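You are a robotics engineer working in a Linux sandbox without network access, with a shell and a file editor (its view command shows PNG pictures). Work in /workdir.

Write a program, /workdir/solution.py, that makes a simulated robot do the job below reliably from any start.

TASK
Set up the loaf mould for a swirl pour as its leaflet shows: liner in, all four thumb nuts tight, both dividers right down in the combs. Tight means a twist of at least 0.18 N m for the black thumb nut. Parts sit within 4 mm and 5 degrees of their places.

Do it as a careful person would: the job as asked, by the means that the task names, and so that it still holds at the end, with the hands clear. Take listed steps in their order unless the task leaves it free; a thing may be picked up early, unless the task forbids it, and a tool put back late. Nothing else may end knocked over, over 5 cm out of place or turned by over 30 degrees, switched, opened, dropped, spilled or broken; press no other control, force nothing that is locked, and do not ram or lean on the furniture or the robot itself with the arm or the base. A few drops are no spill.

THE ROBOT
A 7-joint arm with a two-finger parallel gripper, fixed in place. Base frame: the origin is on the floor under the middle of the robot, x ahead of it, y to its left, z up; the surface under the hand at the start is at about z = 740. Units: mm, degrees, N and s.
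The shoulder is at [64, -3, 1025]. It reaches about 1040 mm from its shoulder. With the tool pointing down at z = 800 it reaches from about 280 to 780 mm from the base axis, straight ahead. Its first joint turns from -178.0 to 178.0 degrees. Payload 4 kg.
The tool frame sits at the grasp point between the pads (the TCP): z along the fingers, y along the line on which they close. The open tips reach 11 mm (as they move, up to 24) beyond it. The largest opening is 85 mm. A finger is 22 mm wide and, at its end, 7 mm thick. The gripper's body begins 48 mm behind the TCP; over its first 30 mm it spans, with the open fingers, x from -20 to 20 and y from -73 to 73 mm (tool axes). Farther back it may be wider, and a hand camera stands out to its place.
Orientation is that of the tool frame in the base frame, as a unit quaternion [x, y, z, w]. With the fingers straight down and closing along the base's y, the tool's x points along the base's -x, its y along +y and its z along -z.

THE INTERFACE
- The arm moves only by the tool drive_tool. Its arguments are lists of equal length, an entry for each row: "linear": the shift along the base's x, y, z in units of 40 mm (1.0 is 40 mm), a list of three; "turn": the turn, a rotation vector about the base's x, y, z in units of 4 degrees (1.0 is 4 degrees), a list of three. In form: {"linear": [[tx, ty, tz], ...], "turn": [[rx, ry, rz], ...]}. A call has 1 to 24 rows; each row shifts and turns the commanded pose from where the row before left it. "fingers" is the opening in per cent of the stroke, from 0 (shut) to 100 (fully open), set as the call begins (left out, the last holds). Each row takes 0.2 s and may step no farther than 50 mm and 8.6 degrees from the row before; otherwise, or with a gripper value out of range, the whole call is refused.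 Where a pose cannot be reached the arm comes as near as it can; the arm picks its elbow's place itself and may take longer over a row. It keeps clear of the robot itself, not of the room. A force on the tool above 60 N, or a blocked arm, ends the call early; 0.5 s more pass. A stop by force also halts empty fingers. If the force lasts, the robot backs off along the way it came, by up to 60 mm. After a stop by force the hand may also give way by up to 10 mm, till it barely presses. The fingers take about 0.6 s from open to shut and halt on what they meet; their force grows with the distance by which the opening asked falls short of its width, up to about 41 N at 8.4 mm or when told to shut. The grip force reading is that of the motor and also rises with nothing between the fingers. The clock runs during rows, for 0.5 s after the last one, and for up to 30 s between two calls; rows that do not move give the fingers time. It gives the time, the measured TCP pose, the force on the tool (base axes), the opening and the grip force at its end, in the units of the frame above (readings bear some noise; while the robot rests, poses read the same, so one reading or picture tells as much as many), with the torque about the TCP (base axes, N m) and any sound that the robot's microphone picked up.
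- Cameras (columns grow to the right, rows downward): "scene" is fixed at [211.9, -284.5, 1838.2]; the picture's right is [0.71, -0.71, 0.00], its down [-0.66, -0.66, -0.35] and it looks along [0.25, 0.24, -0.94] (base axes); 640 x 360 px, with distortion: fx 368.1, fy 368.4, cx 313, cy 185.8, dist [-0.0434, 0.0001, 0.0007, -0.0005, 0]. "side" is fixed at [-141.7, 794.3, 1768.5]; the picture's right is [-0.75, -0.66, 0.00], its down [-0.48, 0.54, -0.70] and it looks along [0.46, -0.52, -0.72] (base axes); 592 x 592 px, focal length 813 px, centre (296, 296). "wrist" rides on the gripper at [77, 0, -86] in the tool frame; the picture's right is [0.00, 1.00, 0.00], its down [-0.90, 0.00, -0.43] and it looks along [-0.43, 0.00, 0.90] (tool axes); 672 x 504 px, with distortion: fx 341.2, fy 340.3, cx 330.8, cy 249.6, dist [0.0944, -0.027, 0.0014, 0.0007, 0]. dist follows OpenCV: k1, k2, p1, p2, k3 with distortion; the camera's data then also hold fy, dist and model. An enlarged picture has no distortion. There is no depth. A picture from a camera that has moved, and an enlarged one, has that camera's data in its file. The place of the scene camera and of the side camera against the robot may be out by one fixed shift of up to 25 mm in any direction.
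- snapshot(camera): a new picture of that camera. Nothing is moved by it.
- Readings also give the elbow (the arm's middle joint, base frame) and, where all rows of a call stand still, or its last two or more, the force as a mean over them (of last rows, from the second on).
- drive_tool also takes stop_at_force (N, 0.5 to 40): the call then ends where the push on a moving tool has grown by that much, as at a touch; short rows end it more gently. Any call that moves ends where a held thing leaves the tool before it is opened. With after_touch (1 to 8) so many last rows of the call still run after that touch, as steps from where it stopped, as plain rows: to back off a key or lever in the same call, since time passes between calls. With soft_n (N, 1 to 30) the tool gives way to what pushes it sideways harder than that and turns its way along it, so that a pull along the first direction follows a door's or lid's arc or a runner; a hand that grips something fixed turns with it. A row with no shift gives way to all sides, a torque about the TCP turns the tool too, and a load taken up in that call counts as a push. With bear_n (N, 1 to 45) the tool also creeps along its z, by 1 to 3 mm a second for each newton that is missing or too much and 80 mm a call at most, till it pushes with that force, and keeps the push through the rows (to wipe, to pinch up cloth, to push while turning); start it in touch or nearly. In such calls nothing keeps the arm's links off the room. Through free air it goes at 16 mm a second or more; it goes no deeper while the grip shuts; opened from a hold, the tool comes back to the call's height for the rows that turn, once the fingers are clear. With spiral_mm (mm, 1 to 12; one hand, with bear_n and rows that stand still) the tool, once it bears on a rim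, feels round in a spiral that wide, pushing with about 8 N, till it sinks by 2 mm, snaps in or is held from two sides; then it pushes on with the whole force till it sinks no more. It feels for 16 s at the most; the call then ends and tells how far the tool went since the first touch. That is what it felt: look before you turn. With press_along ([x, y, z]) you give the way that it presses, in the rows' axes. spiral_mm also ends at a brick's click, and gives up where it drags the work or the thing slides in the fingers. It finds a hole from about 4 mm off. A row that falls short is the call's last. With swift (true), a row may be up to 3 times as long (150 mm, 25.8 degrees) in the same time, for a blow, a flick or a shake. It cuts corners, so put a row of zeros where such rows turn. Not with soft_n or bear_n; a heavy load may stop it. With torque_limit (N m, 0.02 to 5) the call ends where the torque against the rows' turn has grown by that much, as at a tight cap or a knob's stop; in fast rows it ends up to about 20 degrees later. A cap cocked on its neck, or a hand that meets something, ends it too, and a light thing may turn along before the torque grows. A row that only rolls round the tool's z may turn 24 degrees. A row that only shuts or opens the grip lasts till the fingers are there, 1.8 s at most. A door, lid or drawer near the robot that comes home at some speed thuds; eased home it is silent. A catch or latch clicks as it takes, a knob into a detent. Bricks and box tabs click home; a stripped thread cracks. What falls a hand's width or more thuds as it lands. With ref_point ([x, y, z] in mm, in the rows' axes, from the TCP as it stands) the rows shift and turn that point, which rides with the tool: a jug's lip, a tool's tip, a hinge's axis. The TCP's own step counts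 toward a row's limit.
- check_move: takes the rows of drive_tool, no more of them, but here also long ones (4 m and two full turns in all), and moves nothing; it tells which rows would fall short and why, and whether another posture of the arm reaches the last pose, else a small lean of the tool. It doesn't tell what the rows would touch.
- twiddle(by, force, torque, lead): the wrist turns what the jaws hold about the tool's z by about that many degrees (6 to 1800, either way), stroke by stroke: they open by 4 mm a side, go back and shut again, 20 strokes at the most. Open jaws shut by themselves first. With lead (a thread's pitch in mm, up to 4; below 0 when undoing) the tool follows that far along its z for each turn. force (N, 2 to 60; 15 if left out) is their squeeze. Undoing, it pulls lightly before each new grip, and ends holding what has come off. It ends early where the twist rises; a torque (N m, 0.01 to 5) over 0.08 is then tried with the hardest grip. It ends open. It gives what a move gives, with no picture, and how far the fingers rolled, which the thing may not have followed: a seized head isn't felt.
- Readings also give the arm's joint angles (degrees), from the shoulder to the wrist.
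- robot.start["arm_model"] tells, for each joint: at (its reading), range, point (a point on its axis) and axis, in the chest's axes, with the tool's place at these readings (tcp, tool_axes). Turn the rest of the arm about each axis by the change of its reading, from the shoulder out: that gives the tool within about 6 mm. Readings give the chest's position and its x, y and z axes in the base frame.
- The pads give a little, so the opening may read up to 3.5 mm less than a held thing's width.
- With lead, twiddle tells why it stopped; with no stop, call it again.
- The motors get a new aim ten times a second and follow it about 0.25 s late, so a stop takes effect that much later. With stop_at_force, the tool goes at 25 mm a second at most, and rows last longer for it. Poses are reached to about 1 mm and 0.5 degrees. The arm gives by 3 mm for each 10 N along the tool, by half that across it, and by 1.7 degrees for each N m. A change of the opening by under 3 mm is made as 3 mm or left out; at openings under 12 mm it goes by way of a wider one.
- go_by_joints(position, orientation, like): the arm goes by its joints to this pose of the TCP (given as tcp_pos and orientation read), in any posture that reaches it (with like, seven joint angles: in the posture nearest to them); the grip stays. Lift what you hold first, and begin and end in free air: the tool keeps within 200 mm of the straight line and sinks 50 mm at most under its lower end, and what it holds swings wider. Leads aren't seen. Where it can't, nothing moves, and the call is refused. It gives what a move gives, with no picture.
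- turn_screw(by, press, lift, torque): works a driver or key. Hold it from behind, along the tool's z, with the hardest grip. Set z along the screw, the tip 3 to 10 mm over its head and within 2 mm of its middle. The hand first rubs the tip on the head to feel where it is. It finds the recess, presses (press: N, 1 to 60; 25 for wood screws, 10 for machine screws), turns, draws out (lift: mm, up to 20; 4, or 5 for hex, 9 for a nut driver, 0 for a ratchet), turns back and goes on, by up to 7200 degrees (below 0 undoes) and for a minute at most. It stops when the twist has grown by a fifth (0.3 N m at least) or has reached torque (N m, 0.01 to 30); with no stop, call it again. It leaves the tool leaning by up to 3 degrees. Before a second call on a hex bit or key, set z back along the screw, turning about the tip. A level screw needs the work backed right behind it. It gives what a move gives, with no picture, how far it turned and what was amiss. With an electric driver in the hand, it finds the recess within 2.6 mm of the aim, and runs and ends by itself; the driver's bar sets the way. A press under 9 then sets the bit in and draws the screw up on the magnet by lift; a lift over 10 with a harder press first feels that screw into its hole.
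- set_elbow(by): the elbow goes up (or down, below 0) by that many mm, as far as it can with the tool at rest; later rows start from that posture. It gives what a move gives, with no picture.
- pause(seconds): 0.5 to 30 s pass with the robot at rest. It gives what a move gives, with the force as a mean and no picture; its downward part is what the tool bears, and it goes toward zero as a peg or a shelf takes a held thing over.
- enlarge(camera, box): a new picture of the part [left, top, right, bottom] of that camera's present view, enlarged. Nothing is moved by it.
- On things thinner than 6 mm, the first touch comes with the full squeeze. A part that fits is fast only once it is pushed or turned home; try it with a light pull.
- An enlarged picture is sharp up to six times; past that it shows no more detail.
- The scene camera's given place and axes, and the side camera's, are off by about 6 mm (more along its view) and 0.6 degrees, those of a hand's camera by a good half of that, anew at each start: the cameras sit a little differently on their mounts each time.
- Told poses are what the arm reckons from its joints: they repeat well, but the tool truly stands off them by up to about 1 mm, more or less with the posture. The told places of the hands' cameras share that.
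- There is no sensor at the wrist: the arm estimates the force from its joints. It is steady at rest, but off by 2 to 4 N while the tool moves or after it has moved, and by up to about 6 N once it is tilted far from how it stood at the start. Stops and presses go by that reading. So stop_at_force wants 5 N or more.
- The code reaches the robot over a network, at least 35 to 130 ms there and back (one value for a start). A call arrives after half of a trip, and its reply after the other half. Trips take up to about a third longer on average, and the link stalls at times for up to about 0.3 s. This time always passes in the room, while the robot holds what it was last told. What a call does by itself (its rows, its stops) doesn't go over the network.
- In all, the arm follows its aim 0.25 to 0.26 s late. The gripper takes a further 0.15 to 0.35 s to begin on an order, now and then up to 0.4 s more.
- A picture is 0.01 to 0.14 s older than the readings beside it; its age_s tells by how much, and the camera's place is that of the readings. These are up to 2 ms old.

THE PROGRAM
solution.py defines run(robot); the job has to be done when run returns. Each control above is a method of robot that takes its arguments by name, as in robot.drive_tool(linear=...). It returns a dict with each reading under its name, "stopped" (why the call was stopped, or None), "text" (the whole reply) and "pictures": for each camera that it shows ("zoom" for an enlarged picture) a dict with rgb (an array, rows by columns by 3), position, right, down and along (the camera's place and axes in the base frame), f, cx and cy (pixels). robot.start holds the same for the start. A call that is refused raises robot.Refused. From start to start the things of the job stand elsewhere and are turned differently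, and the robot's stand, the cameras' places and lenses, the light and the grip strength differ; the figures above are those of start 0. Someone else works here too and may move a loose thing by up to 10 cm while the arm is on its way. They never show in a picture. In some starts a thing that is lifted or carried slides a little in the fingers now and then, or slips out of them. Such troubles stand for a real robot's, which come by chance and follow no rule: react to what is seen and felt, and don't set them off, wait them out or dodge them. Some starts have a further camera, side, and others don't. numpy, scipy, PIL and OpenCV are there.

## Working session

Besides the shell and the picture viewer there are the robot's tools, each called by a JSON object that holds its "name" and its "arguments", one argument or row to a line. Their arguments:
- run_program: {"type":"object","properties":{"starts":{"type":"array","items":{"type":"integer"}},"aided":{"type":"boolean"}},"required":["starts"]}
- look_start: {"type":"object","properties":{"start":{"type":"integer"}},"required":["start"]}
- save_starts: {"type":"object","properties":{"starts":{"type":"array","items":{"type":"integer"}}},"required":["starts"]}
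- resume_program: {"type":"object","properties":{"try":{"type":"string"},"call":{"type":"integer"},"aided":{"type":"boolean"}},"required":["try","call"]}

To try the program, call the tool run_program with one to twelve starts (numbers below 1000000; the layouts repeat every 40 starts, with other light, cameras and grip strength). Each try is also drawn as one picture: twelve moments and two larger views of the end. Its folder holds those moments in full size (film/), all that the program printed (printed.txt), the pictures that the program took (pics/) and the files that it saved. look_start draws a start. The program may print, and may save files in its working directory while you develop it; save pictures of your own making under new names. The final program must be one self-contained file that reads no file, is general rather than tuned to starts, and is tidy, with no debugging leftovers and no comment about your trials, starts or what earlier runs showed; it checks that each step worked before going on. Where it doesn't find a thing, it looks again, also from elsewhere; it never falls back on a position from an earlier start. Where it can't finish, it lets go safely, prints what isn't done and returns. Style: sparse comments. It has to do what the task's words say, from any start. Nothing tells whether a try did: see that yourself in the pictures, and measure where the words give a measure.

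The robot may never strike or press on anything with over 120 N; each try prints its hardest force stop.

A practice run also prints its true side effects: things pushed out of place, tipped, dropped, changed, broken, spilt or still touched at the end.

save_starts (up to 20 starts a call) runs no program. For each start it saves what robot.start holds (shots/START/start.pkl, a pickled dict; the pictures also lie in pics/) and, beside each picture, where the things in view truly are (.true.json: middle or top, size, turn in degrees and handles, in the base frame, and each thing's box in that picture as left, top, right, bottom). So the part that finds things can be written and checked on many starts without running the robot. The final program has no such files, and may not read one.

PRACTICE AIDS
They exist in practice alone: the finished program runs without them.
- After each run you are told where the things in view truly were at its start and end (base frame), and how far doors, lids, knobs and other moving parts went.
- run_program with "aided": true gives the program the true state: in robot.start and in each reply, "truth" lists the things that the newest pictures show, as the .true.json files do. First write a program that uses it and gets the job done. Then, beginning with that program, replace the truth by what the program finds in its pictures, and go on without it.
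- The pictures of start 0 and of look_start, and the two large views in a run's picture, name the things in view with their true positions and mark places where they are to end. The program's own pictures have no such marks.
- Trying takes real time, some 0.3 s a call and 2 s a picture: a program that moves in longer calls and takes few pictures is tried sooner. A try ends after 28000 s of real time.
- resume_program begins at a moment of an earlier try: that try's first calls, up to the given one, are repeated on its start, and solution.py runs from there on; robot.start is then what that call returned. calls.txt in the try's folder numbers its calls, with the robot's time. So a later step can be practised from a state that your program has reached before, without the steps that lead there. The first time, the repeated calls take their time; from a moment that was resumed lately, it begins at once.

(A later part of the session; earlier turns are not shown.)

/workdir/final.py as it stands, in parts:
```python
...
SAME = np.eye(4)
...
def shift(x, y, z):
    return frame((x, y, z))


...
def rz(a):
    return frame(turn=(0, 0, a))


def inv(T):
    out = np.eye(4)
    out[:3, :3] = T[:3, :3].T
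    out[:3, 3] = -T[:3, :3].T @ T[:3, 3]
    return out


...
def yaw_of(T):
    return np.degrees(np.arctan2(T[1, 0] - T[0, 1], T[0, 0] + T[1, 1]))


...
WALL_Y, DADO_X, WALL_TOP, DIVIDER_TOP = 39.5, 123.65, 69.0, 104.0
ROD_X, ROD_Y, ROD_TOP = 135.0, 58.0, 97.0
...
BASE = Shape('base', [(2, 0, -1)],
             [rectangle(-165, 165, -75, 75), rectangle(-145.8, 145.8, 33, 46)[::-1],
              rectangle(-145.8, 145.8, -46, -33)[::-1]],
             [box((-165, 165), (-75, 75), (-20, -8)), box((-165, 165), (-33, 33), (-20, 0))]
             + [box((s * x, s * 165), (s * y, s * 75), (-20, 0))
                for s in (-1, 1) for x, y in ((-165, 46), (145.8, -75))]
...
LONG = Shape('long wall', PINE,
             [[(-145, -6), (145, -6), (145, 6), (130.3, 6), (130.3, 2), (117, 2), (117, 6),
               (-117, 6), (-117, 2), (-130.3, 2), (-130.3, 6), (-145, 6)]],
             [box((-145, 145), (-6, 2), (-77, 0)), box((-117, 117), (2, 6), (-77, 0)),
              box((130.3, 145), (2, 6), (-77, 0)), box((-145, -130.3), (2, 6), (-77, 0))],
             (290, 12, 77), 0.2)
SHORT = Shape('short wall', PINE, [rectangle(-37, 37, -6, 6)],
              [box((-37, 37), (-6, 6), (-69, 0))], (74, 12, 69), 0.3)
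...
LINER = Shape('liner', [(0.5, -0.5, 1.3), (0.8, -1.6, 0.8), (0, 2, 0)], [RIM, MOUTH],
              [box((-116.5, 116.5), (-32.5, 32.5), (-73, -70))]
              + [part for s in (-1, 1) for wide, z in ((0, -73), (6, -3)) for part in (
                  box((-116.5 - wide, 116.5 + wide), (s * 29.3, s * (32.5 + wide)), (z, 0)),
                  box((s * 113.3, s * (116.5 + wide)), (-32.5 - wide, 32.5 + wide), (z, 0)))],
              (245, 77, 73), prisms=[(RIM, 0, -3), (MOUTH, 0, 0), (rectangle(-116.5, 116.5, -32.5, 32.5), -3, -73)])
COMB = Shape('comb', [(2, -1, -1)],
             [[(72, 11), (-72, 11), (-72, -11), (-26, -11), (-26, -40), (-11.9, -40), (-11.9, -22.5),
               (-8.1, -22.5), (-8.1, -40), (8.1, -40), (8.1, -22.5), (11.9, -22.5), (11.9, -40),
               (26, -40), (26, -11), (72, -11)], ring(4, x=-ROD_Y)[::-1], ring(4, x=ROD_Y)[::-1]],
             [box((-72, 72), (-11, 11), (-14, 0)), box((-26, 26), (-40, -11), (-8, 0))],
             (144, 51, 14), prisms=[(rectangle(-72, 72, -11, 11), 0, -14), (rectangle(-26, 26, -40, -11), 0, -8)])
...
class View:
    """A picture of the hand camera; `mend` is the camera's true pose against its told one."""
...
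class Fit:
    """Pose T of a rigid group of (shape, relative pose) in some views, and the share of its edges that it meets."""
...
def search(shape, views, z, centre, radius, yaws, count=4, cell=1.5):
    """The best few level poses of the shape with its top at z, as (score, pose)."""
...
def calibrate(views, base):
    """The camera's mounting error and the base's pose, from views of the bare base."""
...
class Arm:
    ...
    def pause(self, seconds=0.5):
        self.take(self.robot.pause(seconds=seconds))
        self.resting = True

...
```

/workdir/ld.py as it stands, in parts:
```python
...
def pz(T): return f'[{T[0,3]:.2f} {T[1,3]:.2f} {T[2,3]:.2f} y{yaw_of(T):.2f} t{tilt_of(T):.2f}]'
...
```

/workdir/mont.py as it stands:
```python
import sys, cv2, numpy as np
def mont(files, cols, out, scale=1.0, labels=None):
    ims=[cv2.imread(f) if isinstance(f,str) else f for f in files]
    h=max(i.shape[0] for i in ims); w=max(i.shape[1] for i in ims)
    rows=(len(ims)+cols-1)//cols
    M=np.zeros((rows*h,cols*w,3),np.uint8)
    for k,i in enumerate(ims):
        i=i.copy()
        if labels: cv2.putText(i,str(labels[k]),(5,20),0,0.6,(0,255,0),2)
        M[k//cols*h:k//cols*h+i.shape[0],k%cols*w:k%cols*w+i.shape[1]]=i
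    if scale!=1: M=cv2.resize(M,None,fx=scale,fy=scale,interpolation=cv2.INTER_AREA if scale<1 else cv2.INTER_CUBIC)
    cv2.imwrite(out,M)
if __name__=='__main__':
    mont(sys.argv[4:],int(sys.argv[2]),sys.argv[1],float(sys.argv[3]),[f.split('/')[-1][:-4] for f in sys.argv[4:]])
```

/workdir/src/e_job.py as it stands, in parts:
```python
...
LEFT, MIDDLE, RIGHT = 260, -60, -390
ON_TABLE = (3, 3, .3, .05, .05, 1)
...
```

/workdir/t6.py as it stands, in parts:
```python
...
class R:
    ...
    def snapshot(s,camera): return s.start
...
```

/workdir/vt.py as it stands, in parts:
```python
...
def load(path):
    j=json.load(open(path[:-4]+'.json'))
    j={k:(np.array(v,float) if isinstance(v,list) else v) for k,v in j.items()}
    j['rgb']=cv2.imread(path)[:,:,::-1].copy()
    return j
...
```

View /workdir/v/m205.png

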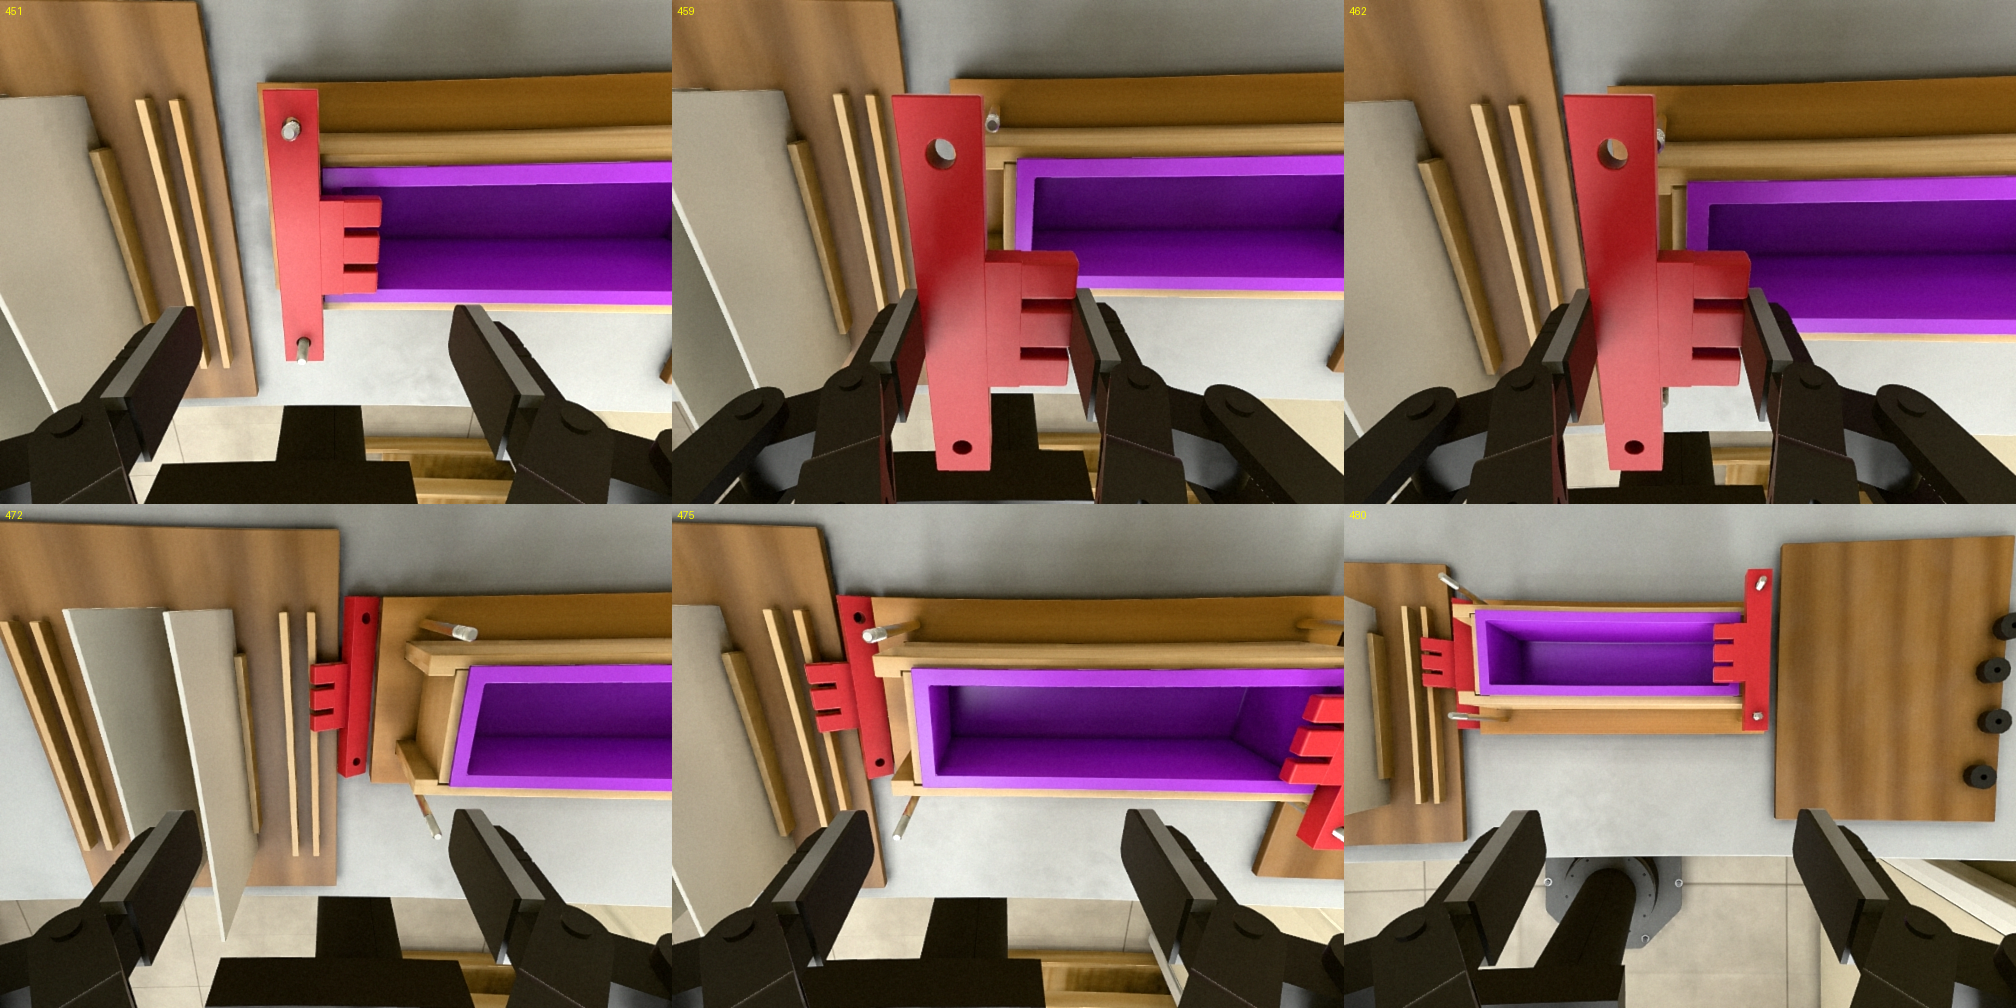

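```bash
cd /workdir && cat src/c_vision.py src/a_geom.py; cat ld.py
```

```text
# ---------------------------------------------------------------- seeing

MOUNT = shift(76.85, 0, -86.35) @ ry(-25.51) @ rz(90)
ROUNDING = 0.5
WIDTHS, NARROW = (6, 3, 2, 1.5), (2.5, 2, 1.5)


def told_pose(picture):
    T = frame(picture['position'])
    axes = np.c_[picture['right'], picture['down'], picture['along']]
    T[:3, :3] = Rotation.from_matrix(axes).as_matrix()
    return T


def hidden(points, eye, solids):
    """Which points lie behind any of the solids (pose, boxes, margin) as seen from the eye."""
    out = np.zeros(len(points), bool)
    for T, boxes, margin in solids:
        origin = apply(inv(T), eye)
        ray = (apply(inv(T), points) - origin)[:, None]
        ray = np.where(abs(ray) < 1e-9, 1e-9, ray)
        a, b = (boxes[:, 0] - margin - origin) / ray, (boxes[:, 1] + margin - origin) / ray
        enter, leave = np.minimum(a, b).max(2), np.maximum(a, b).min(2)
        out |= ((enter < leave) & (enter < 1) & (leave > 0)).any(1)
    return out


class View:
    """A picture of the hand camera; `mend` is the camera's true pose against its told one."""

    def __init__(self, picture, gap, mend):
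        self.rgb = np.asarray(picture['rgb'])
        self.told = told_pose(picture)
        self.hand = self.told @ inv(MOUNT)
        self.cam = self.told @ mend
        self.f = np.array([picture['f'], picture.get('fy', picture['f'])])
        self.centre = np.array([picture['cx'], picture['cy']]) - 0.5
        self.dist = np.asarray(picture.get('dist', np.zeros(5)), float)
        self.gap = gap

    def from_hand(self):
        view = copy.copy(self)
        view.cam, view.hand = inv(self.hand) @ self.cam, SAME
        return view

    def colours(self, pixels):
        flat = pixels.reshape(len(pixels), -1, 2).astype(np.float32)
        rgb = cv2.remap(self.rgb.astype(np.float32), flat, None, cv2.INTER_LINEAR, borderMode=cv2.BORDER_REPLICATE)
        return rgb.reshape(*pixels.shape[:-1], 3)

    def project(self, points, cam=None):
        q = apply(inv(self.cam if cam is None else cam), points)
        z = np.maximum(q[..., 2], 1e-3)
        x, y = q[..., 0] / z, q[..., 1] / z
        k1, k2, p1, p2, k3 = self.dist
        r2 = np.minimum(x * x + y * y, 2)
        g = 1 + r2 * (k1 + r2 * (k2 + r2 * k3))
        return np.stack([x * g + 2 * p1 * x * y + p2 * (r2 + 2 * x * x),
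                         y * g + p1 * (r2 + 2 * y * y) + 2 * p2 * x * y], -1) * self.f + self.centre

    def inside(self, pixels, border):
        return ((pixels >= border) & (pixels <= np.array(self.rgb.shape[1::-1]) - 1 - border)).all(-1)

    def hand_mask(self, margin=1.5):
        mask = np.zeros(self.rgb.shape[:2], np.uint8)
        for lo, hi in hand_boxes(self.gap):
            steps = np.linspace(lo - margin, hi + margin, 5).T
            points = apply(self.hand, np.stack(np.meshgrid(*steps), -1).reshape(-1, 3))
            ahead = apply(inv(self.cam), points)[:, 2] > 10
            if ahead.sum() > 2:
                cv2.fillConvexPoly(mask, cv2.convexHull(self.project(points[ahead]).astype(np.int32)), 1)
        return mask

    def thrown_on(self, grid, margin):
        """The colours at a grid of points, and where neither the hand nor the picture's rim is within the margin."""
        pixel = self.project(grid).astype(np.float32)
        free = cv2.remap(1 - self.hand_mask(), pixel, None, cv2.INTER_NEAREST)
        return self.colours(pixel), cv2.erode(free, np.ones((margin, margin)))

    def outline(self, shape, T, solids):
        """Which of the shape's points show, their pixels, and the way their edges run there."""
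        points, eye = apply(T, shape.points), self.cam[:3, 3]
        pixel = self.project(points)
        tangent = unit(self.project(apply(T, shape.points + 0.3 * shape.along)) - pixel)
        seen = self.inside(pixel, 4) & shape.facing(apply(inv(T), eye))
        seen[seen] = ~hidden(points[seen], eye, solids + [(T, shape.boxes, -0.3 - shape.bevel)])
        return seen, pixel, tangent

    def edges(self, shape, T, width, solids):
        """Seeks the shape's outline within `width` px of where T puts it."""
        seen, pixel, tangent = self.outline(shape, T, solids + [(self.hand, hand_boxes(self.gap), 1.5)])
        normal = tangent[:, ::-1] * (1, -1)
        per_mm = ((self.project(apply(T, shape.points + 0.3 * shape.out)) - pixel) * normal).sum(1) / 0.3
        normal *= (np.where(per_mm < 0, -1, 1) * np.hypot(1, ROUNDING * per_mm))[:, None]
        steps = np.arange(-width - 2.5, width + 2.6, 0.25)
        grid = (pixel[:, None, None] + steps[:, None, None] * normal[:, None, None]
                + np.arange(-1.5, 2)[:, None] * tangent[:, None, None])
        profile = self.colours(grid).mean(2) @ shape.mixes.T
        fall = (-4 * gaussian_filter1d(profile, 2.5, axis=1, order=1)).max(2)
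        peak = (fall >= np.roll(fall, 1, 1)) & (fall > np.roll(fall, -1, 1)) & (abs(steps) <= width) & (fall > 5)
        worth = np.where(peak, np.sqrt(np.clip(fall, 0, 40)) * np.exp(-0.5 * (steps / width) ** 2), 0)
        best, row = np.clip(worth.argmax(1), 1, len(steps) - 2), np.arange(len(pixel))
        a, b, c = (fall[row, best + k] for k in (-1, 0, 1))
        offset = steps[best] + 0.125 * (a - c) / np.minimum(a - 2 * b + c, -1e-6)
        return seen, seen & peak.any(1), pixel + normal * offset[:, None], unit(normal) / norm(normal)[:, None]


def solve(misfit, x, sigma, scale):
    """Robust Gauss-Newton steps on pixel misfits under a Gaussian prior about zero."""
    for _ in range(4):
        r = misfit(x)
        J = np.stack([(misfit(x + 0.01 * e) - r) / 0.01 for e in np.eye(len(x))], 1)
        weight = 1 / (1 + (r / scale) ** 2) ** 2 / max(scale, 0.5) ** 2
        H = J.T @ (J * weight[:, None]) + np.diag(1 / sigma ** 2)
        x = x - np.linalg.solve(H, J.T @ (weight * r) + x / sigma ** 2)
    return x


class Fit:
    """Pose T of a rigid group of (shape, relative pose) in some views, and the share of its edges that it meets."""

    def __init__(self, group, T, views, sigma, solids=(), widths=WIDTHS):
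        sigma, x = np.array(sigma, float), np.zeros(6)

        def misfit(x):
            pose = T @ frame(x[:3], x[3:])
            return np.concatenate([((view.project(apply(pose, points)) - pixel) * normal).sum(1)
                                   for view, points, pixel, normal in self.marks])

        for width in widths:
            now, self.marks, self.seen = T @ frame(x[:3], x[3:]), [], 0
            for i, (shape, rel) in enumerate(group):
                others = list(solids) + [(now @ r, s.boxes, -0.2) for k, (s, r) in enumerate(group) if k != i]
                for view in views:
                    visible, found, pixel, normal = view.edges(shape, now @ rel, width, others)
                    self.marks.append((view, apply(rel, shape.points[found]), pixel[found], normal[found]))
                    self.seen += visible.sum()
            x = solve(misfit, x, sigma, width / 2.5)
        hits = (abs(misfit(x)) < 0.8).sum()
        self.T, self.share, self.worth = T @ frame(x[:3], x[3:]), hits / max(self.seen, 1), hits - self.seen / 2


def level_grid(z, centre, radius, cell):
    steps = np.arange(-radius, radius, cell)
    return np.stack(np.meshgrid(centre[0] + steps, centre[1] + steps, [z]), -1)[:, :, 0]


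def flat_slopes(views, mix, grid):
    """Edge directions of the views, thrown onto a level grid and averaged."""
    total, count = np.zeros(grid.shape[:2] + (2,), np.float32), np.zeros(grid.shape[:2], np.float32)
    for view in views:
        rgb, valid = view.thrown_on(grid, 5)
        slope = np.stack(np.gradient(cv2.GaussianBlur(rgb @ mix, (0, 0), 0.9))[::-1], -1)
        total += slope / (norm(slope) + 8)[..., None] * valid[..., None]
        count += valid
    return total / np.maximum(count, 1)[..., None]


def dark_spots(views, centre, radius):
    """Places on the table where at least two views show a dark spot of a nut's size, the clearest first."""
    grid = level_grid(TABLE_Z + 17, centre, radius, 2)
    least, count = np.full(grid.shape[:2], 9.0), np.zeros(grid.shape[:2])
    for view in views:
        rgb, valid = view.thrown_on(grid, 17)
        light = np.log(cv2.GaussianBlur(rgb.max(2), (0, 0), 2) + 10)
        around = np.sort([np.roll(light, np.rint(step).astype(int), (0, 1)) for step in ring(12.5)], 0)[1]
        least = np.where(valid, np.minimum(least, around - cv2.GaussianBlur(light, (0, 0), 2)), least)
        count += valid
    covered = (count > 1) & (norm(grid[..., :2] - centre) < radius - 26)
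    least = cv2.GaussianBlur(np.where(covered, least, 0), (0, 0), 1.5)
    peaks = (least == cv2.dilate(least, np.ones((15, 15)))) & (least > 0.25)
    DBG[:] = [least, np.sort(-least[peaks])]
    return list(grid[peaks][np.argsort(-least[peaks])])


def search(shape, views, z, centre, radius, yaws, count=4, cell=1.5):
    """The best few level poses of the shape with its top at z, as (score, pose)."""
    half = int(norm(shape.points).max() / cell) + 2
    grid = level_grid(z, centre, radius + half * cell, cell)
    slopes = flat_slopes(views, shape.mixes[0], grid)
    size = len(slopes) - 2 * half
    along_x, along_y = slopes[..., 0].copy(), slopes[..., 1].copy()
    best, best_yaw = np.full((size, size), -1.0), np.zeros((size, size))
    for yaw in yaws:
        cells = np.rint(apply(rz(yaw), shape.points)[:, :2] / cell).astype(int) + half
        outward = apply(rz(yaw), shape.out)
        score = np.zeros((size, size), np.float32)
        for edge in range(shape.edge[-1] + 1):
            members = np.flatnonzero(shape.edge == edge)
            across = cv2.addWeighted(along_x, -outward[members[0], 0], along_y, -outward[members[0], 1], 0)
            for i, j in cells[members]:
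                score += across[j:j + size, i:i + size]
        best_yaw[score > best] = yaw
        best = np.maximum(best, score)
    found = []
    for _ in range(count):
        j, i = np.unravel_index(best.argmax(), best.shape)
        pose = frame(grid[j + half, i + half]) @ rz(best_yaw[j, i])
        found.append((best[j, i] / len(shape.points), pose))
        local = apply(inv(pose), grid[half:half + size, half:half + size])
        best[(abs(local[..., 0]) < shape.size[0] * 0.6) & (abs(local[..., 1]) < max(shape.size[1] * 0.6, 12))] = -1
    return found


def edge_windows(view, point, reach):
    """Sharp edges round a point in eight directions, as a window for each pixel: every second one within `reach`."""
    half = int(norm(view.project(point + 22 * view.cam[:3, 0]) - view.project(point))) + 2 * reach
    corner = np.rint(view.project(point)) - half
    patch = view.colours(corner + np.stack(np.meshgrid(*[np.arange(2 * half)] * 2), -1))
    down, right = np.gradient(cv2.GaussianBlur(patch, (0, 0), 0.9), axis=(0, 1))
    full = np.hypot(norm(down), norm(right)) + 1e-3
    sharp = np.maximum(full - cv2.GaussianBlur(full, (0, 0), 2.5), 0)
    maps = [(norm(down * np.cos(a) - right * np.sin(a)) / full) ** 6 * sharp / (sharp + 3)
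            for a in np.arange(8) * np.pi / 8]
    maps = np.array([cv2.GaussianBlur(cv2.dilate(m, np.ones((3, 3))), (0, 0), 1.2) for m in maps])
    return sliding_window_view(maps, (2 * reach + 1,) * 2, (1, 2))[..., ::2, ::2], corner + reach


def edge_maps(view, margin=1.5):
    """How clearly an edge runs through each pixel in each of eight directions, from 0 to 1; NaN on the hand."""
    down, right = np.gradient(cv2.GaussianBlur(view.rgb.astype(np.float32), (0, 0), 0.9), axis=(0, 1))
    full, maps = np.hypot(norm(down), norm(right)) + 1e-3, []
    for a in np.arange(8) * np.pi / 8:
        slope = full * (norm(down * np.cos(a) - right * np.sin(a)) / full) ** 6
        sharp = np.maximum(slope - cv2.GaussianBlur(slope, (0, 0), 2.5), 0)
        maps.append(cv2.GaussianBlur(cv2.dilate(sharp / (sharp + 3), np.ones((3, 3))), (0, 0), 0.8))
    return np.where(view.hand_mask(margin), np.nan, maps).astype(np.float32)


def evidence(view, maps, points, along):
    """The maps' values where edges through these points would show, or NaN, and the edges' lengths in px."""
    pixel = view.project(points)
    tangent = view.project(points + along) - pixel
    way = np.rint(np.arctan2(tangent[..., 1], tangent[..., 0]) * 8 / np.pi).astype(int) % 8
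    inside = view.inside(pixel, 2)
    i, j = np.moveaxis(np.rint(pixel * inside[..., None]).astype(int), -1, 0)
    return np.where(inside, maps[way, j, i], np.nan), norm(tangent)


def support(wire, poses, view, maps, par, marks=slice(None)):
    """For each pose, by how much the edges that would show are clearer than `par`."""
    turns, places = poses[:, :3, :3], poses[:, None, :3, 3]
    sight = unit((view.cam[:3, 3] - places) @ turns - wire.points[marks])
    shows = np.einsum('nmk,mfk->nmf', sight, wire.faces[marks]).max(2) > 0.03
    turned = [vectors[marks] @ turns.transpose(0, 2, 1) for vectors in (wire.points, wire.along)]
    value, length = evidence(view, maps, turned[0] + places, turned[1])
    return np.nansum((value - par) * shows * np.minimum(length * wire.spacing[marks], 4), 1)


def slide_of(wire, grip, views, slides):
    """Where a slab has slid to in the jaws, by those of its edges that stay put between views from the hand."""
    maps = np.min([edge_maps(view, -3) for view in views], 0)
    ahead = apply(grip, wire.points)[:, 0] > -45
    across = ahead & (abs(wire.along[:, 1]) > 0.9)
    shifts = np.array([[shift(x, 0, z) for x in slides[0]] for z in slides[1]])
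    poses, costs = [], []
    for pitch in slides[2]:
        tried = shifts @ ry(pitch) @ grip
        cost = 0.5 * (norm(shifts[..., :3, 3]) + abs(pitch))
        worth = support(wire, tried.reshape(-1, 4, 4), views[0], maps, 0.2, across).reshape(cost.shape) - cost
        best = np.arange(len(tried)), worth.argmax(1)
        poses.append(tried[best])
        costs.append(cost[best])
    wobbles = np.array([shift(0, y, 0) @ rx(roll) for y in (-.4, 0, .4) for roll in (-.5, 0, .5)])
    poses = wobbles[:, None] @ np.concatenate(poses)
    worth = np.array([support(wire, some, views[0], maps, 0.3, ahead) - np.concatenate(costs) for some in poses])
    DBG[:] = [worth.max(), maps]
    return poses[np.unravel_index(worth.argmax(), worth.shape)]


def search_nut(views, point, spread):
    """The fit of a nut that lies any way up with its middle within `spread` of the point."""
    shifts = np.stack(np.meshgrid(*[np.arange(-s, s + 0.1, 0.7) for s in spread]), -1).reshape(-1, 3)
    tables = []
    for view in views:
        moves = np.rint((view.project(point + shifts) - view.project(point)) / 2).astype(int)
        reach = abs(moves).max()
        tables.append((view, moves + reach, *edge_windows(view, point, 2 * reach)))
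    found = []
    for tilt in np.arange(0, 181, 10):
        for yaw in np.linspace(0, 360, 1 + int(44 * np.sin(np.radians(tilt))), endpoint=False):
            T = frame(point) @ rz(yaw) @ ry(tilt) @ shift(0, 0, 6)
            score = np.zeros(len(shifts))
            for view, moves, windows, corner in tables:
                seen, pixel, tangent = view.outline(NUT, T, [])
                i, j = np.rint(pixel[seen] - corner).astype(int).T
                way = np.rint(np.arctan2(*tangent[seen].T[::-1]) * 8 / np.pi).astype(int) % 8
                score += (windows[way, j, i].sum(0) - 0.2 * len(way))[moves[:, 1], moves[:, 0]]
            found.append((score.max(), frame(shifts[score.argmax()]) @ T))
    best = []
    for _, T in sorted(found, key=lambda f: -f[0]):
        if len(best) < 4 and all(T[:3, 2] @ other[:3, 2] < 0.9 for other in best):
            best.append(T)
    fits = [Fit([(NUT, SAME)], T @ rz(spin), views, (1.5, 1.5, 1.5, 5, 5, 8), widths=(5, 3, 2, 2))
            for T in best for spin in (0, 10, 20)]
    DBG[:] = fits
    return max(fits, key=lambda fit: fit.worth)


def calibrate(views, base):
    """The camera's mounting error and the base's pose, from views of the bare base."""
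    x = np.zeros(12)
    sigma = np.array([20, 20, 20, 0.1, 0.1, 5, 4, 4, 5, 0.5, 0.5, 0.5])
    for width in (14, 8, 4, 2, 1.5):
        marks, seen = [], 0
        for view in views:
            view.cam = view.told @ frame(x[6:9], x[9:])
            visible, found, pixel, normal = view.edges(BASE, base @ frame(x[:3], x[3:6]), width, [])
            marks.append((view, BASE.points[found], pixel[found], normal[found]))
            seen += visible.sum()

        def misfit(x):
            pose, mend = base @ frame(x[:3], x[3:6]), frame(x[6:9], x[9:])
            return np.concatenate([((view.project(apply(pose, points), view.told @ mend) - pixel) * normal).sum(1)
                                   for view, points, pixel, normal in marks])

        x = solve(misfit, x, sigma, width / 2.5)
    return frame(x[6:9], x[9:]), base @ frame(x[:3], x[3:6]), (abs(misfit(x)) < 0.8).sum() / max(seen, 1)

"""Sets up the loaf mould in the leaflet's order: walls, liner, combs, thumb nuts, dividers.

Every pose comes from fitting the parts' edges in pictures of the hand camera.
"""
import copy
import itertools

import cv2
import numpy as np
from numpy.lib.stride_tricks import sliding_window_view
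from scipy.ndimage import gaussian_filter1d
from scipy.spatial.transform import Rotation


# ---------------------------------------------------------------- frames (mm, degrees)

SAME = np.eye(4)


def frame(p=(0, 0, 0), turn=(0, 0, 0)):
    T = np.eye(4)
    T[:3, :3] = cv2.Rodrigues(np.radians(np.asarray(turn, float)))[0]
    T[:3, 3] = p
    return T


def shift(x, y, z):
    return frame((x, y, z))


def rx(a):
    return frame(turn=(a, 0, 0))


def ry(a):
    return frame(turn=(0, a, 0))


def rz(a):
    return frame(turn=(0, 0, a))


def inv(T):
    out = np.eye(4)
    out[:3, :3] = T[:3, :3].T
    out[:3, 3] = -T[:3, :3].T @ T[:3, 3]
    return out


def apply(T, points):
    return np.asarray(points, float) @ T[:3, :3].T + T[:3, 3]


def turn_of(T):
    return np.degrees(Rotation.from_matrix(T[:3, :3]).as_rotvec())


def yaw_of(T):
    return np.degrees(np.arctan2(T[1, 0] - T[0, 1], T[0, 0] + T[1, 1]))


def tilt_of(T):
    return np.degrees(np.arccos(np.clip(T[..., 2, 2], -1, 1)))


def norm(v):
    return np.linalg.norm(v, axis=-1)


def unit(v):
    return v / np.maximum(norm(v), 1e-9)[..., None]


def at(T, p):
    out = T.copy()
    out[:3, 3] = p
    return out


def level(T, z):
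    return shift(*T[:2, 3], z) @ rz(yaw_of(T))


def box(x, y, z):
    return np.sort(np.array([x, y, z], float), axis=1).T


def corners(boxes):
    return np.array([p for solid in boxes for p in itertools.product(*solid.T)])


def clearance(ours, theirs):
    """At least how far two solids (pose, boxes) are apart; ours may have a stack of poses."""
    T, a, b = inv(theirs[0]) @ ours[0], ours[1], theirs[1]
    own, other = np.broadcast_arrays(np.swapaxes(T[..., :3, :3], -1, -2), np.eye(3))
    across = [unit(np.cross(own, np.roll(other, k, -2)) + 1e-7) for k in range(3)]
    axes = np.swapaxes(np.concatenate([own, other, *across], -2), -1, -2)
    middle, half = (a.mean(1) @ own + T[..., None, :3, 3]) @ axes, (a[:, 1] - a[:, 0]) / 2 @ abs(own @ axes)
    gaps = [(abs(middle - (lo + hi)[None] / 2 @ axes) - half - (hi - lo)[None] / 2 @ abs(axes)).max(-1) for lo, hi in b]
    return np.min(gaps, (0, -1))
import pickle,glob,time
for f in sorted(glob.glob('/workdir/src/[a-z]*_*.py')): exec(compile(open(f).read(),f,'exec'))
np.set_printoptions(precision=2,suppress=True,linewidth=200)
from mont import mont
def pz(T): return f'[{T[0,3]:.2f} {T[1,3]:.2f} {T[2,3]:.2f} y{yaw_of(T):.2f} t{tilt_of(T):.2f}]'
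def logviews(s):
    log,T=pickle.load(open(f'/workdir/runs/005_start{s}/log.pkl','rb'))
    x=pickle.load(open(f'/workdir/v/cal{s}.pkl','rb'))
    return {t:View(p,85,frame(x[6:9],x[9:12])) for t,st,p in log},T
def mkview(d):
    v=View.__new__(View); v.__dict__.update(d); return v
def shrink(v,k):
    w=mkview(v.__dict__); w.rgb=cv2.resize(v.rgb,None,fx=k,fy=k,interpolation=cv2.INTER_AREA); w.f=v.f*k; w.centre=(v.centre+.5)*k-.5; return w
def crop(fit,k=0,size=150,S=300):
    view,pts,pix,nor=fit.marks[k]
    c=view.project(apply(fit.T,(0,0,-6))); r=norm(view.project(apply(fit.T,(0,0,-6))+22*view.cam[:3,0])-c); sc=S/(2*r)
    M=np.float32([[sc,0,S/2-sc*c[0]],[0,sc,S/2-sc*c[1]]])
    im=cv2.warpAffine(view.rgb[...,::-1].copy(),M,(S,S),flags=cv2.INTER_CUBIC)
    q=view.project(apply(fit.T,pts)); e=((q-pix)*nor).sum(1)
    for a,x in zip(q,e): cv2.circle(im,tuple(np.rint(((a-c)*sc+S/2)*16).astype(int).tolist()),24,(0,255,0) if abs(x)<.8 else (0,0,255),-1,cv2.LINE_AA,4)
    return im
import re,json,os
def getview(d,n):
    v=mkview(pickle.load(open(f'{d}/view{n:04d}.pkl','rb')))
    k=sorted(glob.glob(f'{d}/view*.pkl')).index(f'{d}/view{n:04d}.pkl')
    f=sorted([g for g in glob.glob(f'{d}/pics/*.png') if int(g.split('/')[-1].split('_')[0])>1],key=lambda g:int(g.split('/')[-1].split('_')[0]))
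    v.rgb=cv2.imread(f[k])[...,::-1].copy(); return v
def sizes(pat='runs/02[78]_*'):
    for d in sorted(glob.glob(pat)):
        for l in open(d+'/log.txt'):
            m=re.search(r'#(\d+) size (.*) grip \[(.*?)\]\[(.*?)\].*TRUTH \[(.*?)\] tilt (\d+)',l)
            if m: yield d,int(m[1]),m[2],np.array(m[3].split(),float),np.array(m[4].split(),float),np.array(m[5].split(),float),int(m[6])
```

```bash
cd /workdir && cat src/f_nuts.py; ls runs/043_start205/pics | grep png | head -30 | tr '\n' ' '
```

```text
# ---------------------------------------------------------------- the thumb nuts

KNOB = (0, 0, -5)
NUT_WIDTH, NUT_OPENING = 27.5, 37
NUT_SEAT = WALL_TOP + COMB.size[2] + NUT.size[2]
NUT_TRAVEL = ROD_TOP + NUT.size[2] - NUT_SEAT
THREAD = 6.0
SNUG, TIGHT = 0.1, 0.32


def nut_grasp(spin=15, lean=0, depth=5, aside=0):
    """The hand on two flats of the knob, leaning about the line between them."""
    return frame(KNOB) @ pointing_down((0, 0, 0), spin, lean) @ shift(aside, 0, depth - tip_reach(NUT_WIDTH))


class Nuts:
    def __init__(self, job):
        self.job, self.arm = job, job.arm
        self.spots = []

    def seat(self, rod):
        return shift(*rod, NUT_SEAT)

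    def scout(self, y):
        job = self.job
        views = job.overlook(y, 4)
        self.spots = [p for p in dark_spots(views, (520, y), 340) if not job.in_mould(p)]
        log('spots', *self.spots, DBG[1][:7])

    def inspect(self, point):
        """The pose of the nut at about this point, from two sides; None if there is none."""
        arm, views = self.arm, []
        outward = rz(np.degrees(np.arctan2(*(point - arm.shoulder)[1::-1])))
        stands = []
        for side in (-100, 100):
            poses = [frame(point) @ outward @ pointing_down((x, side, 155), 0, 25.5) for x in range(-32, -200, -25)]
            stands.append(next((T for T in poses if arm.reaches(T) and self.room(T) > 10), arm.drawn_in(poses[-1])))
        for T in sorted(stands, key=lambda T: norm((T - arm.pose)[:3, 3])):
            self.job.travel(T)
            views.append(arm.look(point))
        for middle in [point] + dark_spots(views, point[:2], 70)[:1]:
            fit = search_nut(views, middle, (11, 11, 11))
            log('nut', middle, pf(fit))
            draw(fit, f'n{_N[0]}', 1)
            if fit.share > 0.7 and fit.seen > 40:
                return fit.T
        return None

    def find(self):
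        for y in (None, RIGHT, MIDDLE, LEFT, RIGHT):
            if y is not None:
                self.scout(y)
            while self.spots:
                T = self.inspect(self.spots.pop(0))
                if T is not None:
                    return T
                if y is None:
                    break
        raise Trouble('no thumb nut in sight')

    def room(self, hand):
        """How far the hand keeps off everything known, with its jaws open or on a nut."""
        job = self.job
        things = job.solids() + job.furniture() + [(frame(p), ANY_NUT) for p in self.spots]
        ours = hand, np.concatenate([hand_boxes(NUT_OPENING), hand_boxes(NUT_WIDTH), HOUSINGS])
        return min(clearance(ours, thing) for thing in things)

    def workable(self, hand):
        return all(self.arm.reaches(P) for P in (hand, hand @ shift(0, 0, -30), shift(0, 0, 40) @ hand))

    def on_rod(self, grip, rod):
        """The best place on the rod for a nut so held, or None."""
        places = [self.seat(rod) @ rz(yaw) for yaw in range(0, 360, 30)]
        hands = [(self.job.base @ place @ inv(grip), place) for place in places]
        good = [(abs(self.arm.posture(hand)[4]) + abs(self.arm.posture(hand)[6]), place) for hand, place in hands
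                if slant(hand) < 34 and self.workable(hand) and self.room(hand) > 0]
        return min(good, key=lambda g: g[0])[1] if good else None

    def pitches(self, grip):
        """(cost, pitch) of the hand that lay a nut so held down upright, on its side or, failing that, on its top."""
        options = []
        for pitch in np.arange(-35, 66, 2.5):
            tilt = tilt_of(pointing_down((0, 0, 0), 0, pitch) @ grip)
            if tilt < 18:
                options.append((100 + 1.5 * tilt + abs(pitch), pitch))
            elif abs(tilt - 90) < 3 or tilt > 177:
                options.append((3 * tilt + abs(pitch), pitch))
        return sorted(options)

    def on_board(self, grip):
        """The hand's pose that lays a nut so held down better on the board, or None."""
        arm = self.arm
        spots = [self.job.boards[BOARD][:3, 3] + (x, y, 0) for x in (-100, -40, 20) for y in (20, -30)]
        spots = [p for p in spots if all(norm((p - other)[:2]) > 60 for other in self.spots)]
        spots.sort(key=lambda p: abs(norm((p - arm.shoulder)[:2]) - 500))
        for _, pitch in self.pitches(grip)[:3]:
            for spot in spots:
                hands = []
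                for yaw in range(-180, 180, 20):
                    hand = pointing_down(spot, yaw, pitch)
                    low = apply(hand @ grip, NUT.points)[:, 2].min()
                    hand = shift(*(spot - apply(hand @ grip, KNOB))[:2], spot[2] - low + 0.3) @ hand
                    if self.workable(hand):
                        hands.append((abs(arm.posture(hand)[6]), hand))
                for _, hand in sorted(hands, key=lambda h: h[0]):
                    hand = shift(0, 0, np.clip(0.5 - self.room(hand), 0, 2.5)) @ hand
                    if self.room(hand) > 0.4:
                        return hand
        return None

    def plan(self, T, rod):
        """The grasp that brings the nut onto the rod, or else closest to upright."""
        options = []
        for lean in np.arange(-180, 180, 7.5):
            laid = self.pitches(inv(nut_grasp(lean=lean)))
            if not laid:
                continue
            onward = 2 * abs(lean) if abs(lean) <= 30 else laid[0][0]
            for spin in range(15, 360, 30):
                hand = T @ nut_grasp(spin, lean)
                if slant(hand) < 56 and self.workable(hand):
                    cost = onward + slant(hand) + 0.15 * abs(self.arm.posture(hand)[6])
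                    options += [(cost + 8 * (5 - depth) + 3 * abs(aside), (spin, lean, depth, aside))
                                for depth in (5, 3, 1) for aside in (0, -4, 4, -7, 7)]
        for margin in (1.5, 0.3, -1):
            for _, how in sorted(options):
                grasp = nut_grasp(*how)
                if all(self.room(T @ grasp @ shift(0, 0, back)) > margin for back in (0, -15)):
                    if self.on_rod(inv(grasp), rod) is not None or self.on_board(inv(grasp)) is not None:
                        log('plan', np.array(how), margin, f'slant {slant(T @ grasp):.0f}', self.arm.posture(T @ grasp).round())
                        return grasp
        raise Trouble('a thumb nut is out of reach')

    def sight(self, T, sigma):
        """The fit of a nut that is expected at T, in a close picture."""
        view = self.arm.look(apply(T, KNOB))
        for shifts in ([(0, 0)], ring(2, 6) + ring(4, 8)):
            fits = [Fit([(NUT, SAME)], shift(x, y, 0) @ T @ shift(0, 0, z) @ rz(spin), [view], sigma, (), (8, 4, 2, 2))
                    for spin in (0, -10, 10) for z in (0, -2, 2) for x, y in shifts]
            fit = max(fits, key=lambda f: round(f.share, 1))
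            if fit.share > 0.7:
                break
        draw(fit, f's{_N[0]}', 1)
        return fit

    def take(self, T, grasp):
        job, arm = self.job, self.arm
        job.travel(T @ grasp @ shift(0, 0, -30))
        arm.open_to(NUT_OPENING + 12)
        fit = self.sight(T, (2, 2, 1, 1, 1, 5))
        log('hover', p6(inv(T) @ fit.T), pf(fit))
        if fit.share < 0.6:
            return False
        T = frame((fit.T - T)[:3, 3] * (1, 1, 0)) @ T
        arm.go(T @ grasp @ shift(0, 0, -15), fingers=NUT_OPENING / 0.85)
        arm.go(T @ grasp, stop_at_force=10)
        if not arm.shut_on(NUT_WIDTH - 0.5):
            job.let_go(NUT_OPENING)
            return False
        job.held, job.grip, job.source = NUT, inv(arm.pose) @ T, arm.pose
        arm.rise(30)
        self.in_hand()
        return True

    def in_hand(self):
        """Measures how the nut sits in the fingers."""
        job, arm = self.job, self.arm
        fit = self.sight(arm.pose @ job.grip, (2, 2, 2, 3, 3, 8))
        log('held', p6(inv(arm.pose @ job.grip) @ fit.T), pf(fit), held_truth(job, fit.T))
        if fit.share > 0.6:
            job.grip = inv(arm.pose) @ fit.T

    def turn_over(self):
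        job = self.job
        hand = self.on_board(job.grip)
        if hand is None:
            raise Trouble('no room to turn a thumb nut over')
        log('lay', f'slant {slant(hand):.0f} tilt {tilt_of(hand @ job.grip):.0f}', self.arm.posture(hand))
        job.travel(shift(0, 0, 25) @ hand)
        self.arm.go(hand, stop_at_force=10, step=4)
        job.let_go(NUT_OPENING)
        self.spots.insert(0, np.r_[apply(hand @ job.grip, KNOB)[:2], TABLE_Z + 19])

    def slip_on(self, place):
        """Slips the held nut over its rod, down to where the thread begins."""
        job, arm = self.job, self.arm
        for _ in range(5):
            job.travel(job.above(place, NUT_TRAVEL + 15))
            self.in_hand()
            if not job.check_mould([arm.look()]):
                job.find_mould()
                continue
            arm.go(job.above(place, NUT_TRAVEL + 5), stop_at_force=10)
            self.in_hand()
            job.check_mould([arm.look()])
            log('REL', p6(inv(job.base @ place) @ arm.pose @ job.grip))
            arm.go(job.above(place, NUT_TRAVEL + 3))
            arm.go(job.above(place, 3), stop_at_force=6, step=2)
            log('height', job.height(place))
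            if job.height(place) > NUT_TRAVEL - 5:
                arm.bear(8, 3, spiral_mm=3)
                log('height spiral', job.height(place))
            self.in_hand()
            if job.height(place) < NUT_TRAVEL - 5:
                return job.let_go(NUT_OPENING)
        raise Trouble('a thumb nut does not go over its rod')

    def put_on(self, rod):
        for _ in range(9):
            try:
                T = self.find()
                if self.take(T, self.plan(T, rod)):
                    place = self.on_rod(self.job.grip, rod)
                    if place is not None:
                        return self.slip_on(place)
                    self.turn_over()
            except Slipped:
                log('SLIPPED nut')
                self.job.held, self.spots = None, []
                self.arm.pause(2)
        raise Trouble('could not put a thumb nut on')

    def measure(self, rod, height):
        """The pose in the mould of the nut on this rod, expected this high over its seat; None if it is not there."""
        job, arm = self.job, self.arm
        for _ in range(2):
            seat = job.base @ self.seat(rod)
            outward = np.degrees(np.arctan2(*(seat[:3, 3] - arm.shoulder)[1::-1]))
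            T = shift(*seat[:2, 3], seat[2, 3] + height) @ rz(outward + 30)
            job.travel(T @ nut_grasp() @ shift(0, 0, -30))
            if job.check_mould([arm.look()]):
                break
            job.find_mould()
        seat = job.base @ self.seat(rod)
        fit = self.sight(at(T, seat[:3, 3] + (0, 0, height)), (.7, .7, 2, 1, 1, 8))
        log('on rod', rod, (fit.T - seat)[:3, 3], pf(fit), held_truth(job, fit.T, NUT))
        return level(inv(job.base) @ fit.T, NUT_SEAT + (fit.T - seat)[2, 3]) if fit.share > 0.6 else None

    def turn(self, nut, degrees, torque):
        """Turns the nut down; gives how far the fingers rolled and whether the torque was reached."""
        arm, rolled, reached = self.arm, 0, False
        if not 0 < arm.gap - NUT_OPENING + 2 < 8:
            arm.open_to(NUT_OPENING)
        arm.go(self.job.base @ nut @ nut_grasp(depth=6.5), stop_at_force=12)
        for _ in range(6):
            reply = arm.robot.twiddle(by=float(np.clip(degrees - rolled, 6, 1800)), force=15, torque=torque, lead=1.0)
            arm.take(reply)
            rolled, reached = rolled + reply['fingers rolled'], 'torque' in (reply['stopped'] or '')
            log('turned', f'{degrees:.0f}', torque, reply['fingers rolled'], reply['strokes'], reply['stopped'])
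            if reached or rolled > degrees - 30:
                break
        arm.rise(30)
        return rolled, reached

    def run_down(self, rod):
        for _ in range(3):
            self.put_on(rod)
            nut = self.measure(rod, THREAD + 0.5)
            if nut is not None:
                return self.turn(nut, 360 * (THREAD - 0.5), SNUG)
        raise Trouble('a thumb nut does not stay on its rod')

    def tighten(self, rod, torque):
        """Turns the nut until it resists with this torque, or somewhat less if the fingers slip; gives the turn."""
        for share in (1, 0.75):
            nut = self.measure(rod, 0.5)
            if nut is None:
                raise Trouble('a thumb nut is not down on its comb')
            rolled, reached = self.turn(nut, 1080, share * torque)
            if reached:
                return rolled
        raise Trouble('a thumb nut does not get tight')

    def clamp(self, end):
        """Runs both nuts of a comb down before tightening either, since one alone would tip the comb."""
        job = self.job
        rods = [rod for rod in RODS if rod[0] * end > 0]
        for rod in rods:
            self.run_down(rod)
        save(job, f'down{end}')
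        self.tighten(rods[1], SNUG)
        for k in range(6):
            if self.tighten(rods[k % 2], TIGHT) < 40 and k > 1:
                break
        for rod in rods:
            nut = self.measure(rod, 0)
            if nut is None or nut[2, 3] > NUT_SEAT + 3:
                raise Trouble('a thumb nut is not down on its comb')
            job.placed.append((NUT, nut))
        save(job, f'done{len(job.placed)}')
000_scene.png 000_side.png 000_wrist.png 001_wrist.png 005_wrist.png 009_wrist.png 014_wrist.png 019_wrist.png 022_wrist.png 027_wrist.png 032_wrist.png 036_wrist.png 039_wrist.png 043_wrist.png 046_wrist.png 050_wrist.png 053_wrist.png 058_wrist.png 067_wrist.png 076_wrist.png 084_wrist.png 088_wrist.png 093_wrist.png 096_wrist.png 100_wrist.png 103_wrist.png 108_wrist.png 116_wrist.png 124_wrist.png 132_wrist.png 
```

```bash
cd /workdir && cat > t25.py <<'E'
from ld import *
def log(*a): pass
d='runs/043_start205/pics'
def pic(n):
    p=json.load(open(f'{d}/{n:03d}_wrist.json')); p['rgb']=cv2.imread(f'{d}/{n:03d}_wrist.png')[...,::-1].copy(); return p
views=[View(pic(n),85,SAME) for n in (5,9,14,19,22,27,32)]
_, base = search(BASE, views[:1], 760, (500, MIDDLE), 250, np.arange(0, 180, 1.5), 1)[0]
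fit = Fit([(BASE, SAME)], base, views[:1], (5, 5, 5, .3, .3, 2))
mend,base,share=calibrate(views,fit.T); print(pz(base),share)
top=base[2,3]
placed=[(LONG,shift(0, s * WALL_Y, WALL_TOP) @ rz(90 + 90 * s)) for s in (-1,1)]+[(SHORT,shift(e*DADO_X,0,WALL_TOP)@rz(90)) for e in (-1,1)]+[(LINER,shift(0,0,73))]
comb=lambda end: shift(end * (ROD_X + 0.2), 0, WALL_TOP + COMB.size[2]) @ rz(-90 * end)
group=[(BASE,SAME)]+placed+[(COMB,comb(-1))]
if __name__=='__main__':
  for ns,gap in (([379],85),([383,386],85),([404],51),([408],51),([416,420,425,429,434,438],85),([459],51),([462],51),([472,475],85),([480,484,489,494,499,503],85)):
    vs=[View(pic(n),gap,mend) for n in ns]
    print(ns)
    for dx in (0,-12,12):
        f=Fit(group,base@shift(dx,0,0),vs,ON_TABLE)
        print('   ',dx,(inv(base)@f.T)[:2,3],f'{yaw_of(inv(base)@f.T):.2f} {f.share:.2f}/{f.seen} {f.worth}')
E
python3 t25.py
```

```text
[571.58 -128.99 760.03 y89.95 t0.19] 0.9974424552429667
[379]
    0 [-0.49 -1.47] -0.31 0.70/292 58.0
    -12 [-12.67  -1.54] -0.39 0.30/299 -59.5
    12 [15.37 -1.65] -0.37 0.30/276 -54.0
[383, 386]
    0 [ 0.24 -0.36] 0.11 0.78/651 184.5
    -12 [-14.08  -0.43] 0.11 0.44/658 -38.0
    12 [10.43 -0.33] 0.09 0.51/658 4.0
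[404]
    0 [-1.1  -1.11] -0.07 0.34/283 -44.5
    -12 [-12.4   -1.07] -0.04 0.27/277 -62.5
    12 [13.87 -1.11] -0.07 0.33/290 -50.0
[408]
    0 [ 2.22 -1.51] -0.20 0.34/249 -40.5
    -12 [-13.44  -1.48] -0.17 0.35/248 -38.0
    12 [11.37 -1.55] -0.19 0.35/247 -37.5
[416, 420, 425, 429, 434, 438]
    0 [-0.98 -1.13] -0.19 0.39/2553 -271.5
    -12 [-13.75  -1.09] -0.25 0.54/2539 110.5
    12 [11.22 -1.13] -0.15 0.39/2585 -283.5
[459]
    0 [-1.43 -1.72] -0.16 0.36/285 -39.5
    -12 [-12.09  -1.6 ] 0.43 0.39/276 -29.0
    12 [13.07 -1.75] -0.08 0.34/295 -46.5
[462]
    0 [ 1.1  -1.74] -0.35 0.35/249 -36.5
    -12 [-12.4   -1.85] 0.60 0.29/242 -50.0
    12 [11.05 -1.79] 0.04 0.35/244 -36.0
[472, 475]
    0 [-1.43 -1.43] -0.16 0.35/674 -101.0
    -12 [-12.89  -0.86] 0.18 0.54/645 24.5
    12 [12.79 -1.64] -0.02 0.30/699 -138.5
[480, 484, 489, 494, 499, 503]
    0 [-1.99 -1.11] -0.07 0.45/2733 -137.5
    -12 [-12.7   -1.05] -0.03 0.65/2649 400.5
    12 [12.68 -1.17] -0.06 0.37/2827 -357.5
```

```bash
cd /workdir && cat > solution.py <<'E'
def show(robot, tag, r):
    print('==', tag); print(r['text'])
    s = robot.snapshot(camera='scene'); robot.snapshot(camera='wrist')
    tr = s.get('truth')
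    th = tr['things'] if isinstance(tr, dict) else tr
    for x in th or []:
        if 'base' in x['name'] or 'comb' in x['name']: print('   ', x['name'], x['centre'], x.get('yaw'), x.get('tilt'))

def run(robot):
    show(robot, 'start', robot.start)
    show(robot, 'pause', robot.pause(seconds=2))
    show(robot, 'open', robot.drive_tool(linear=[[0, 0, 0]], turn=[[0, 0, 0]], fingers=100))
E
```

```text
(no output)
```

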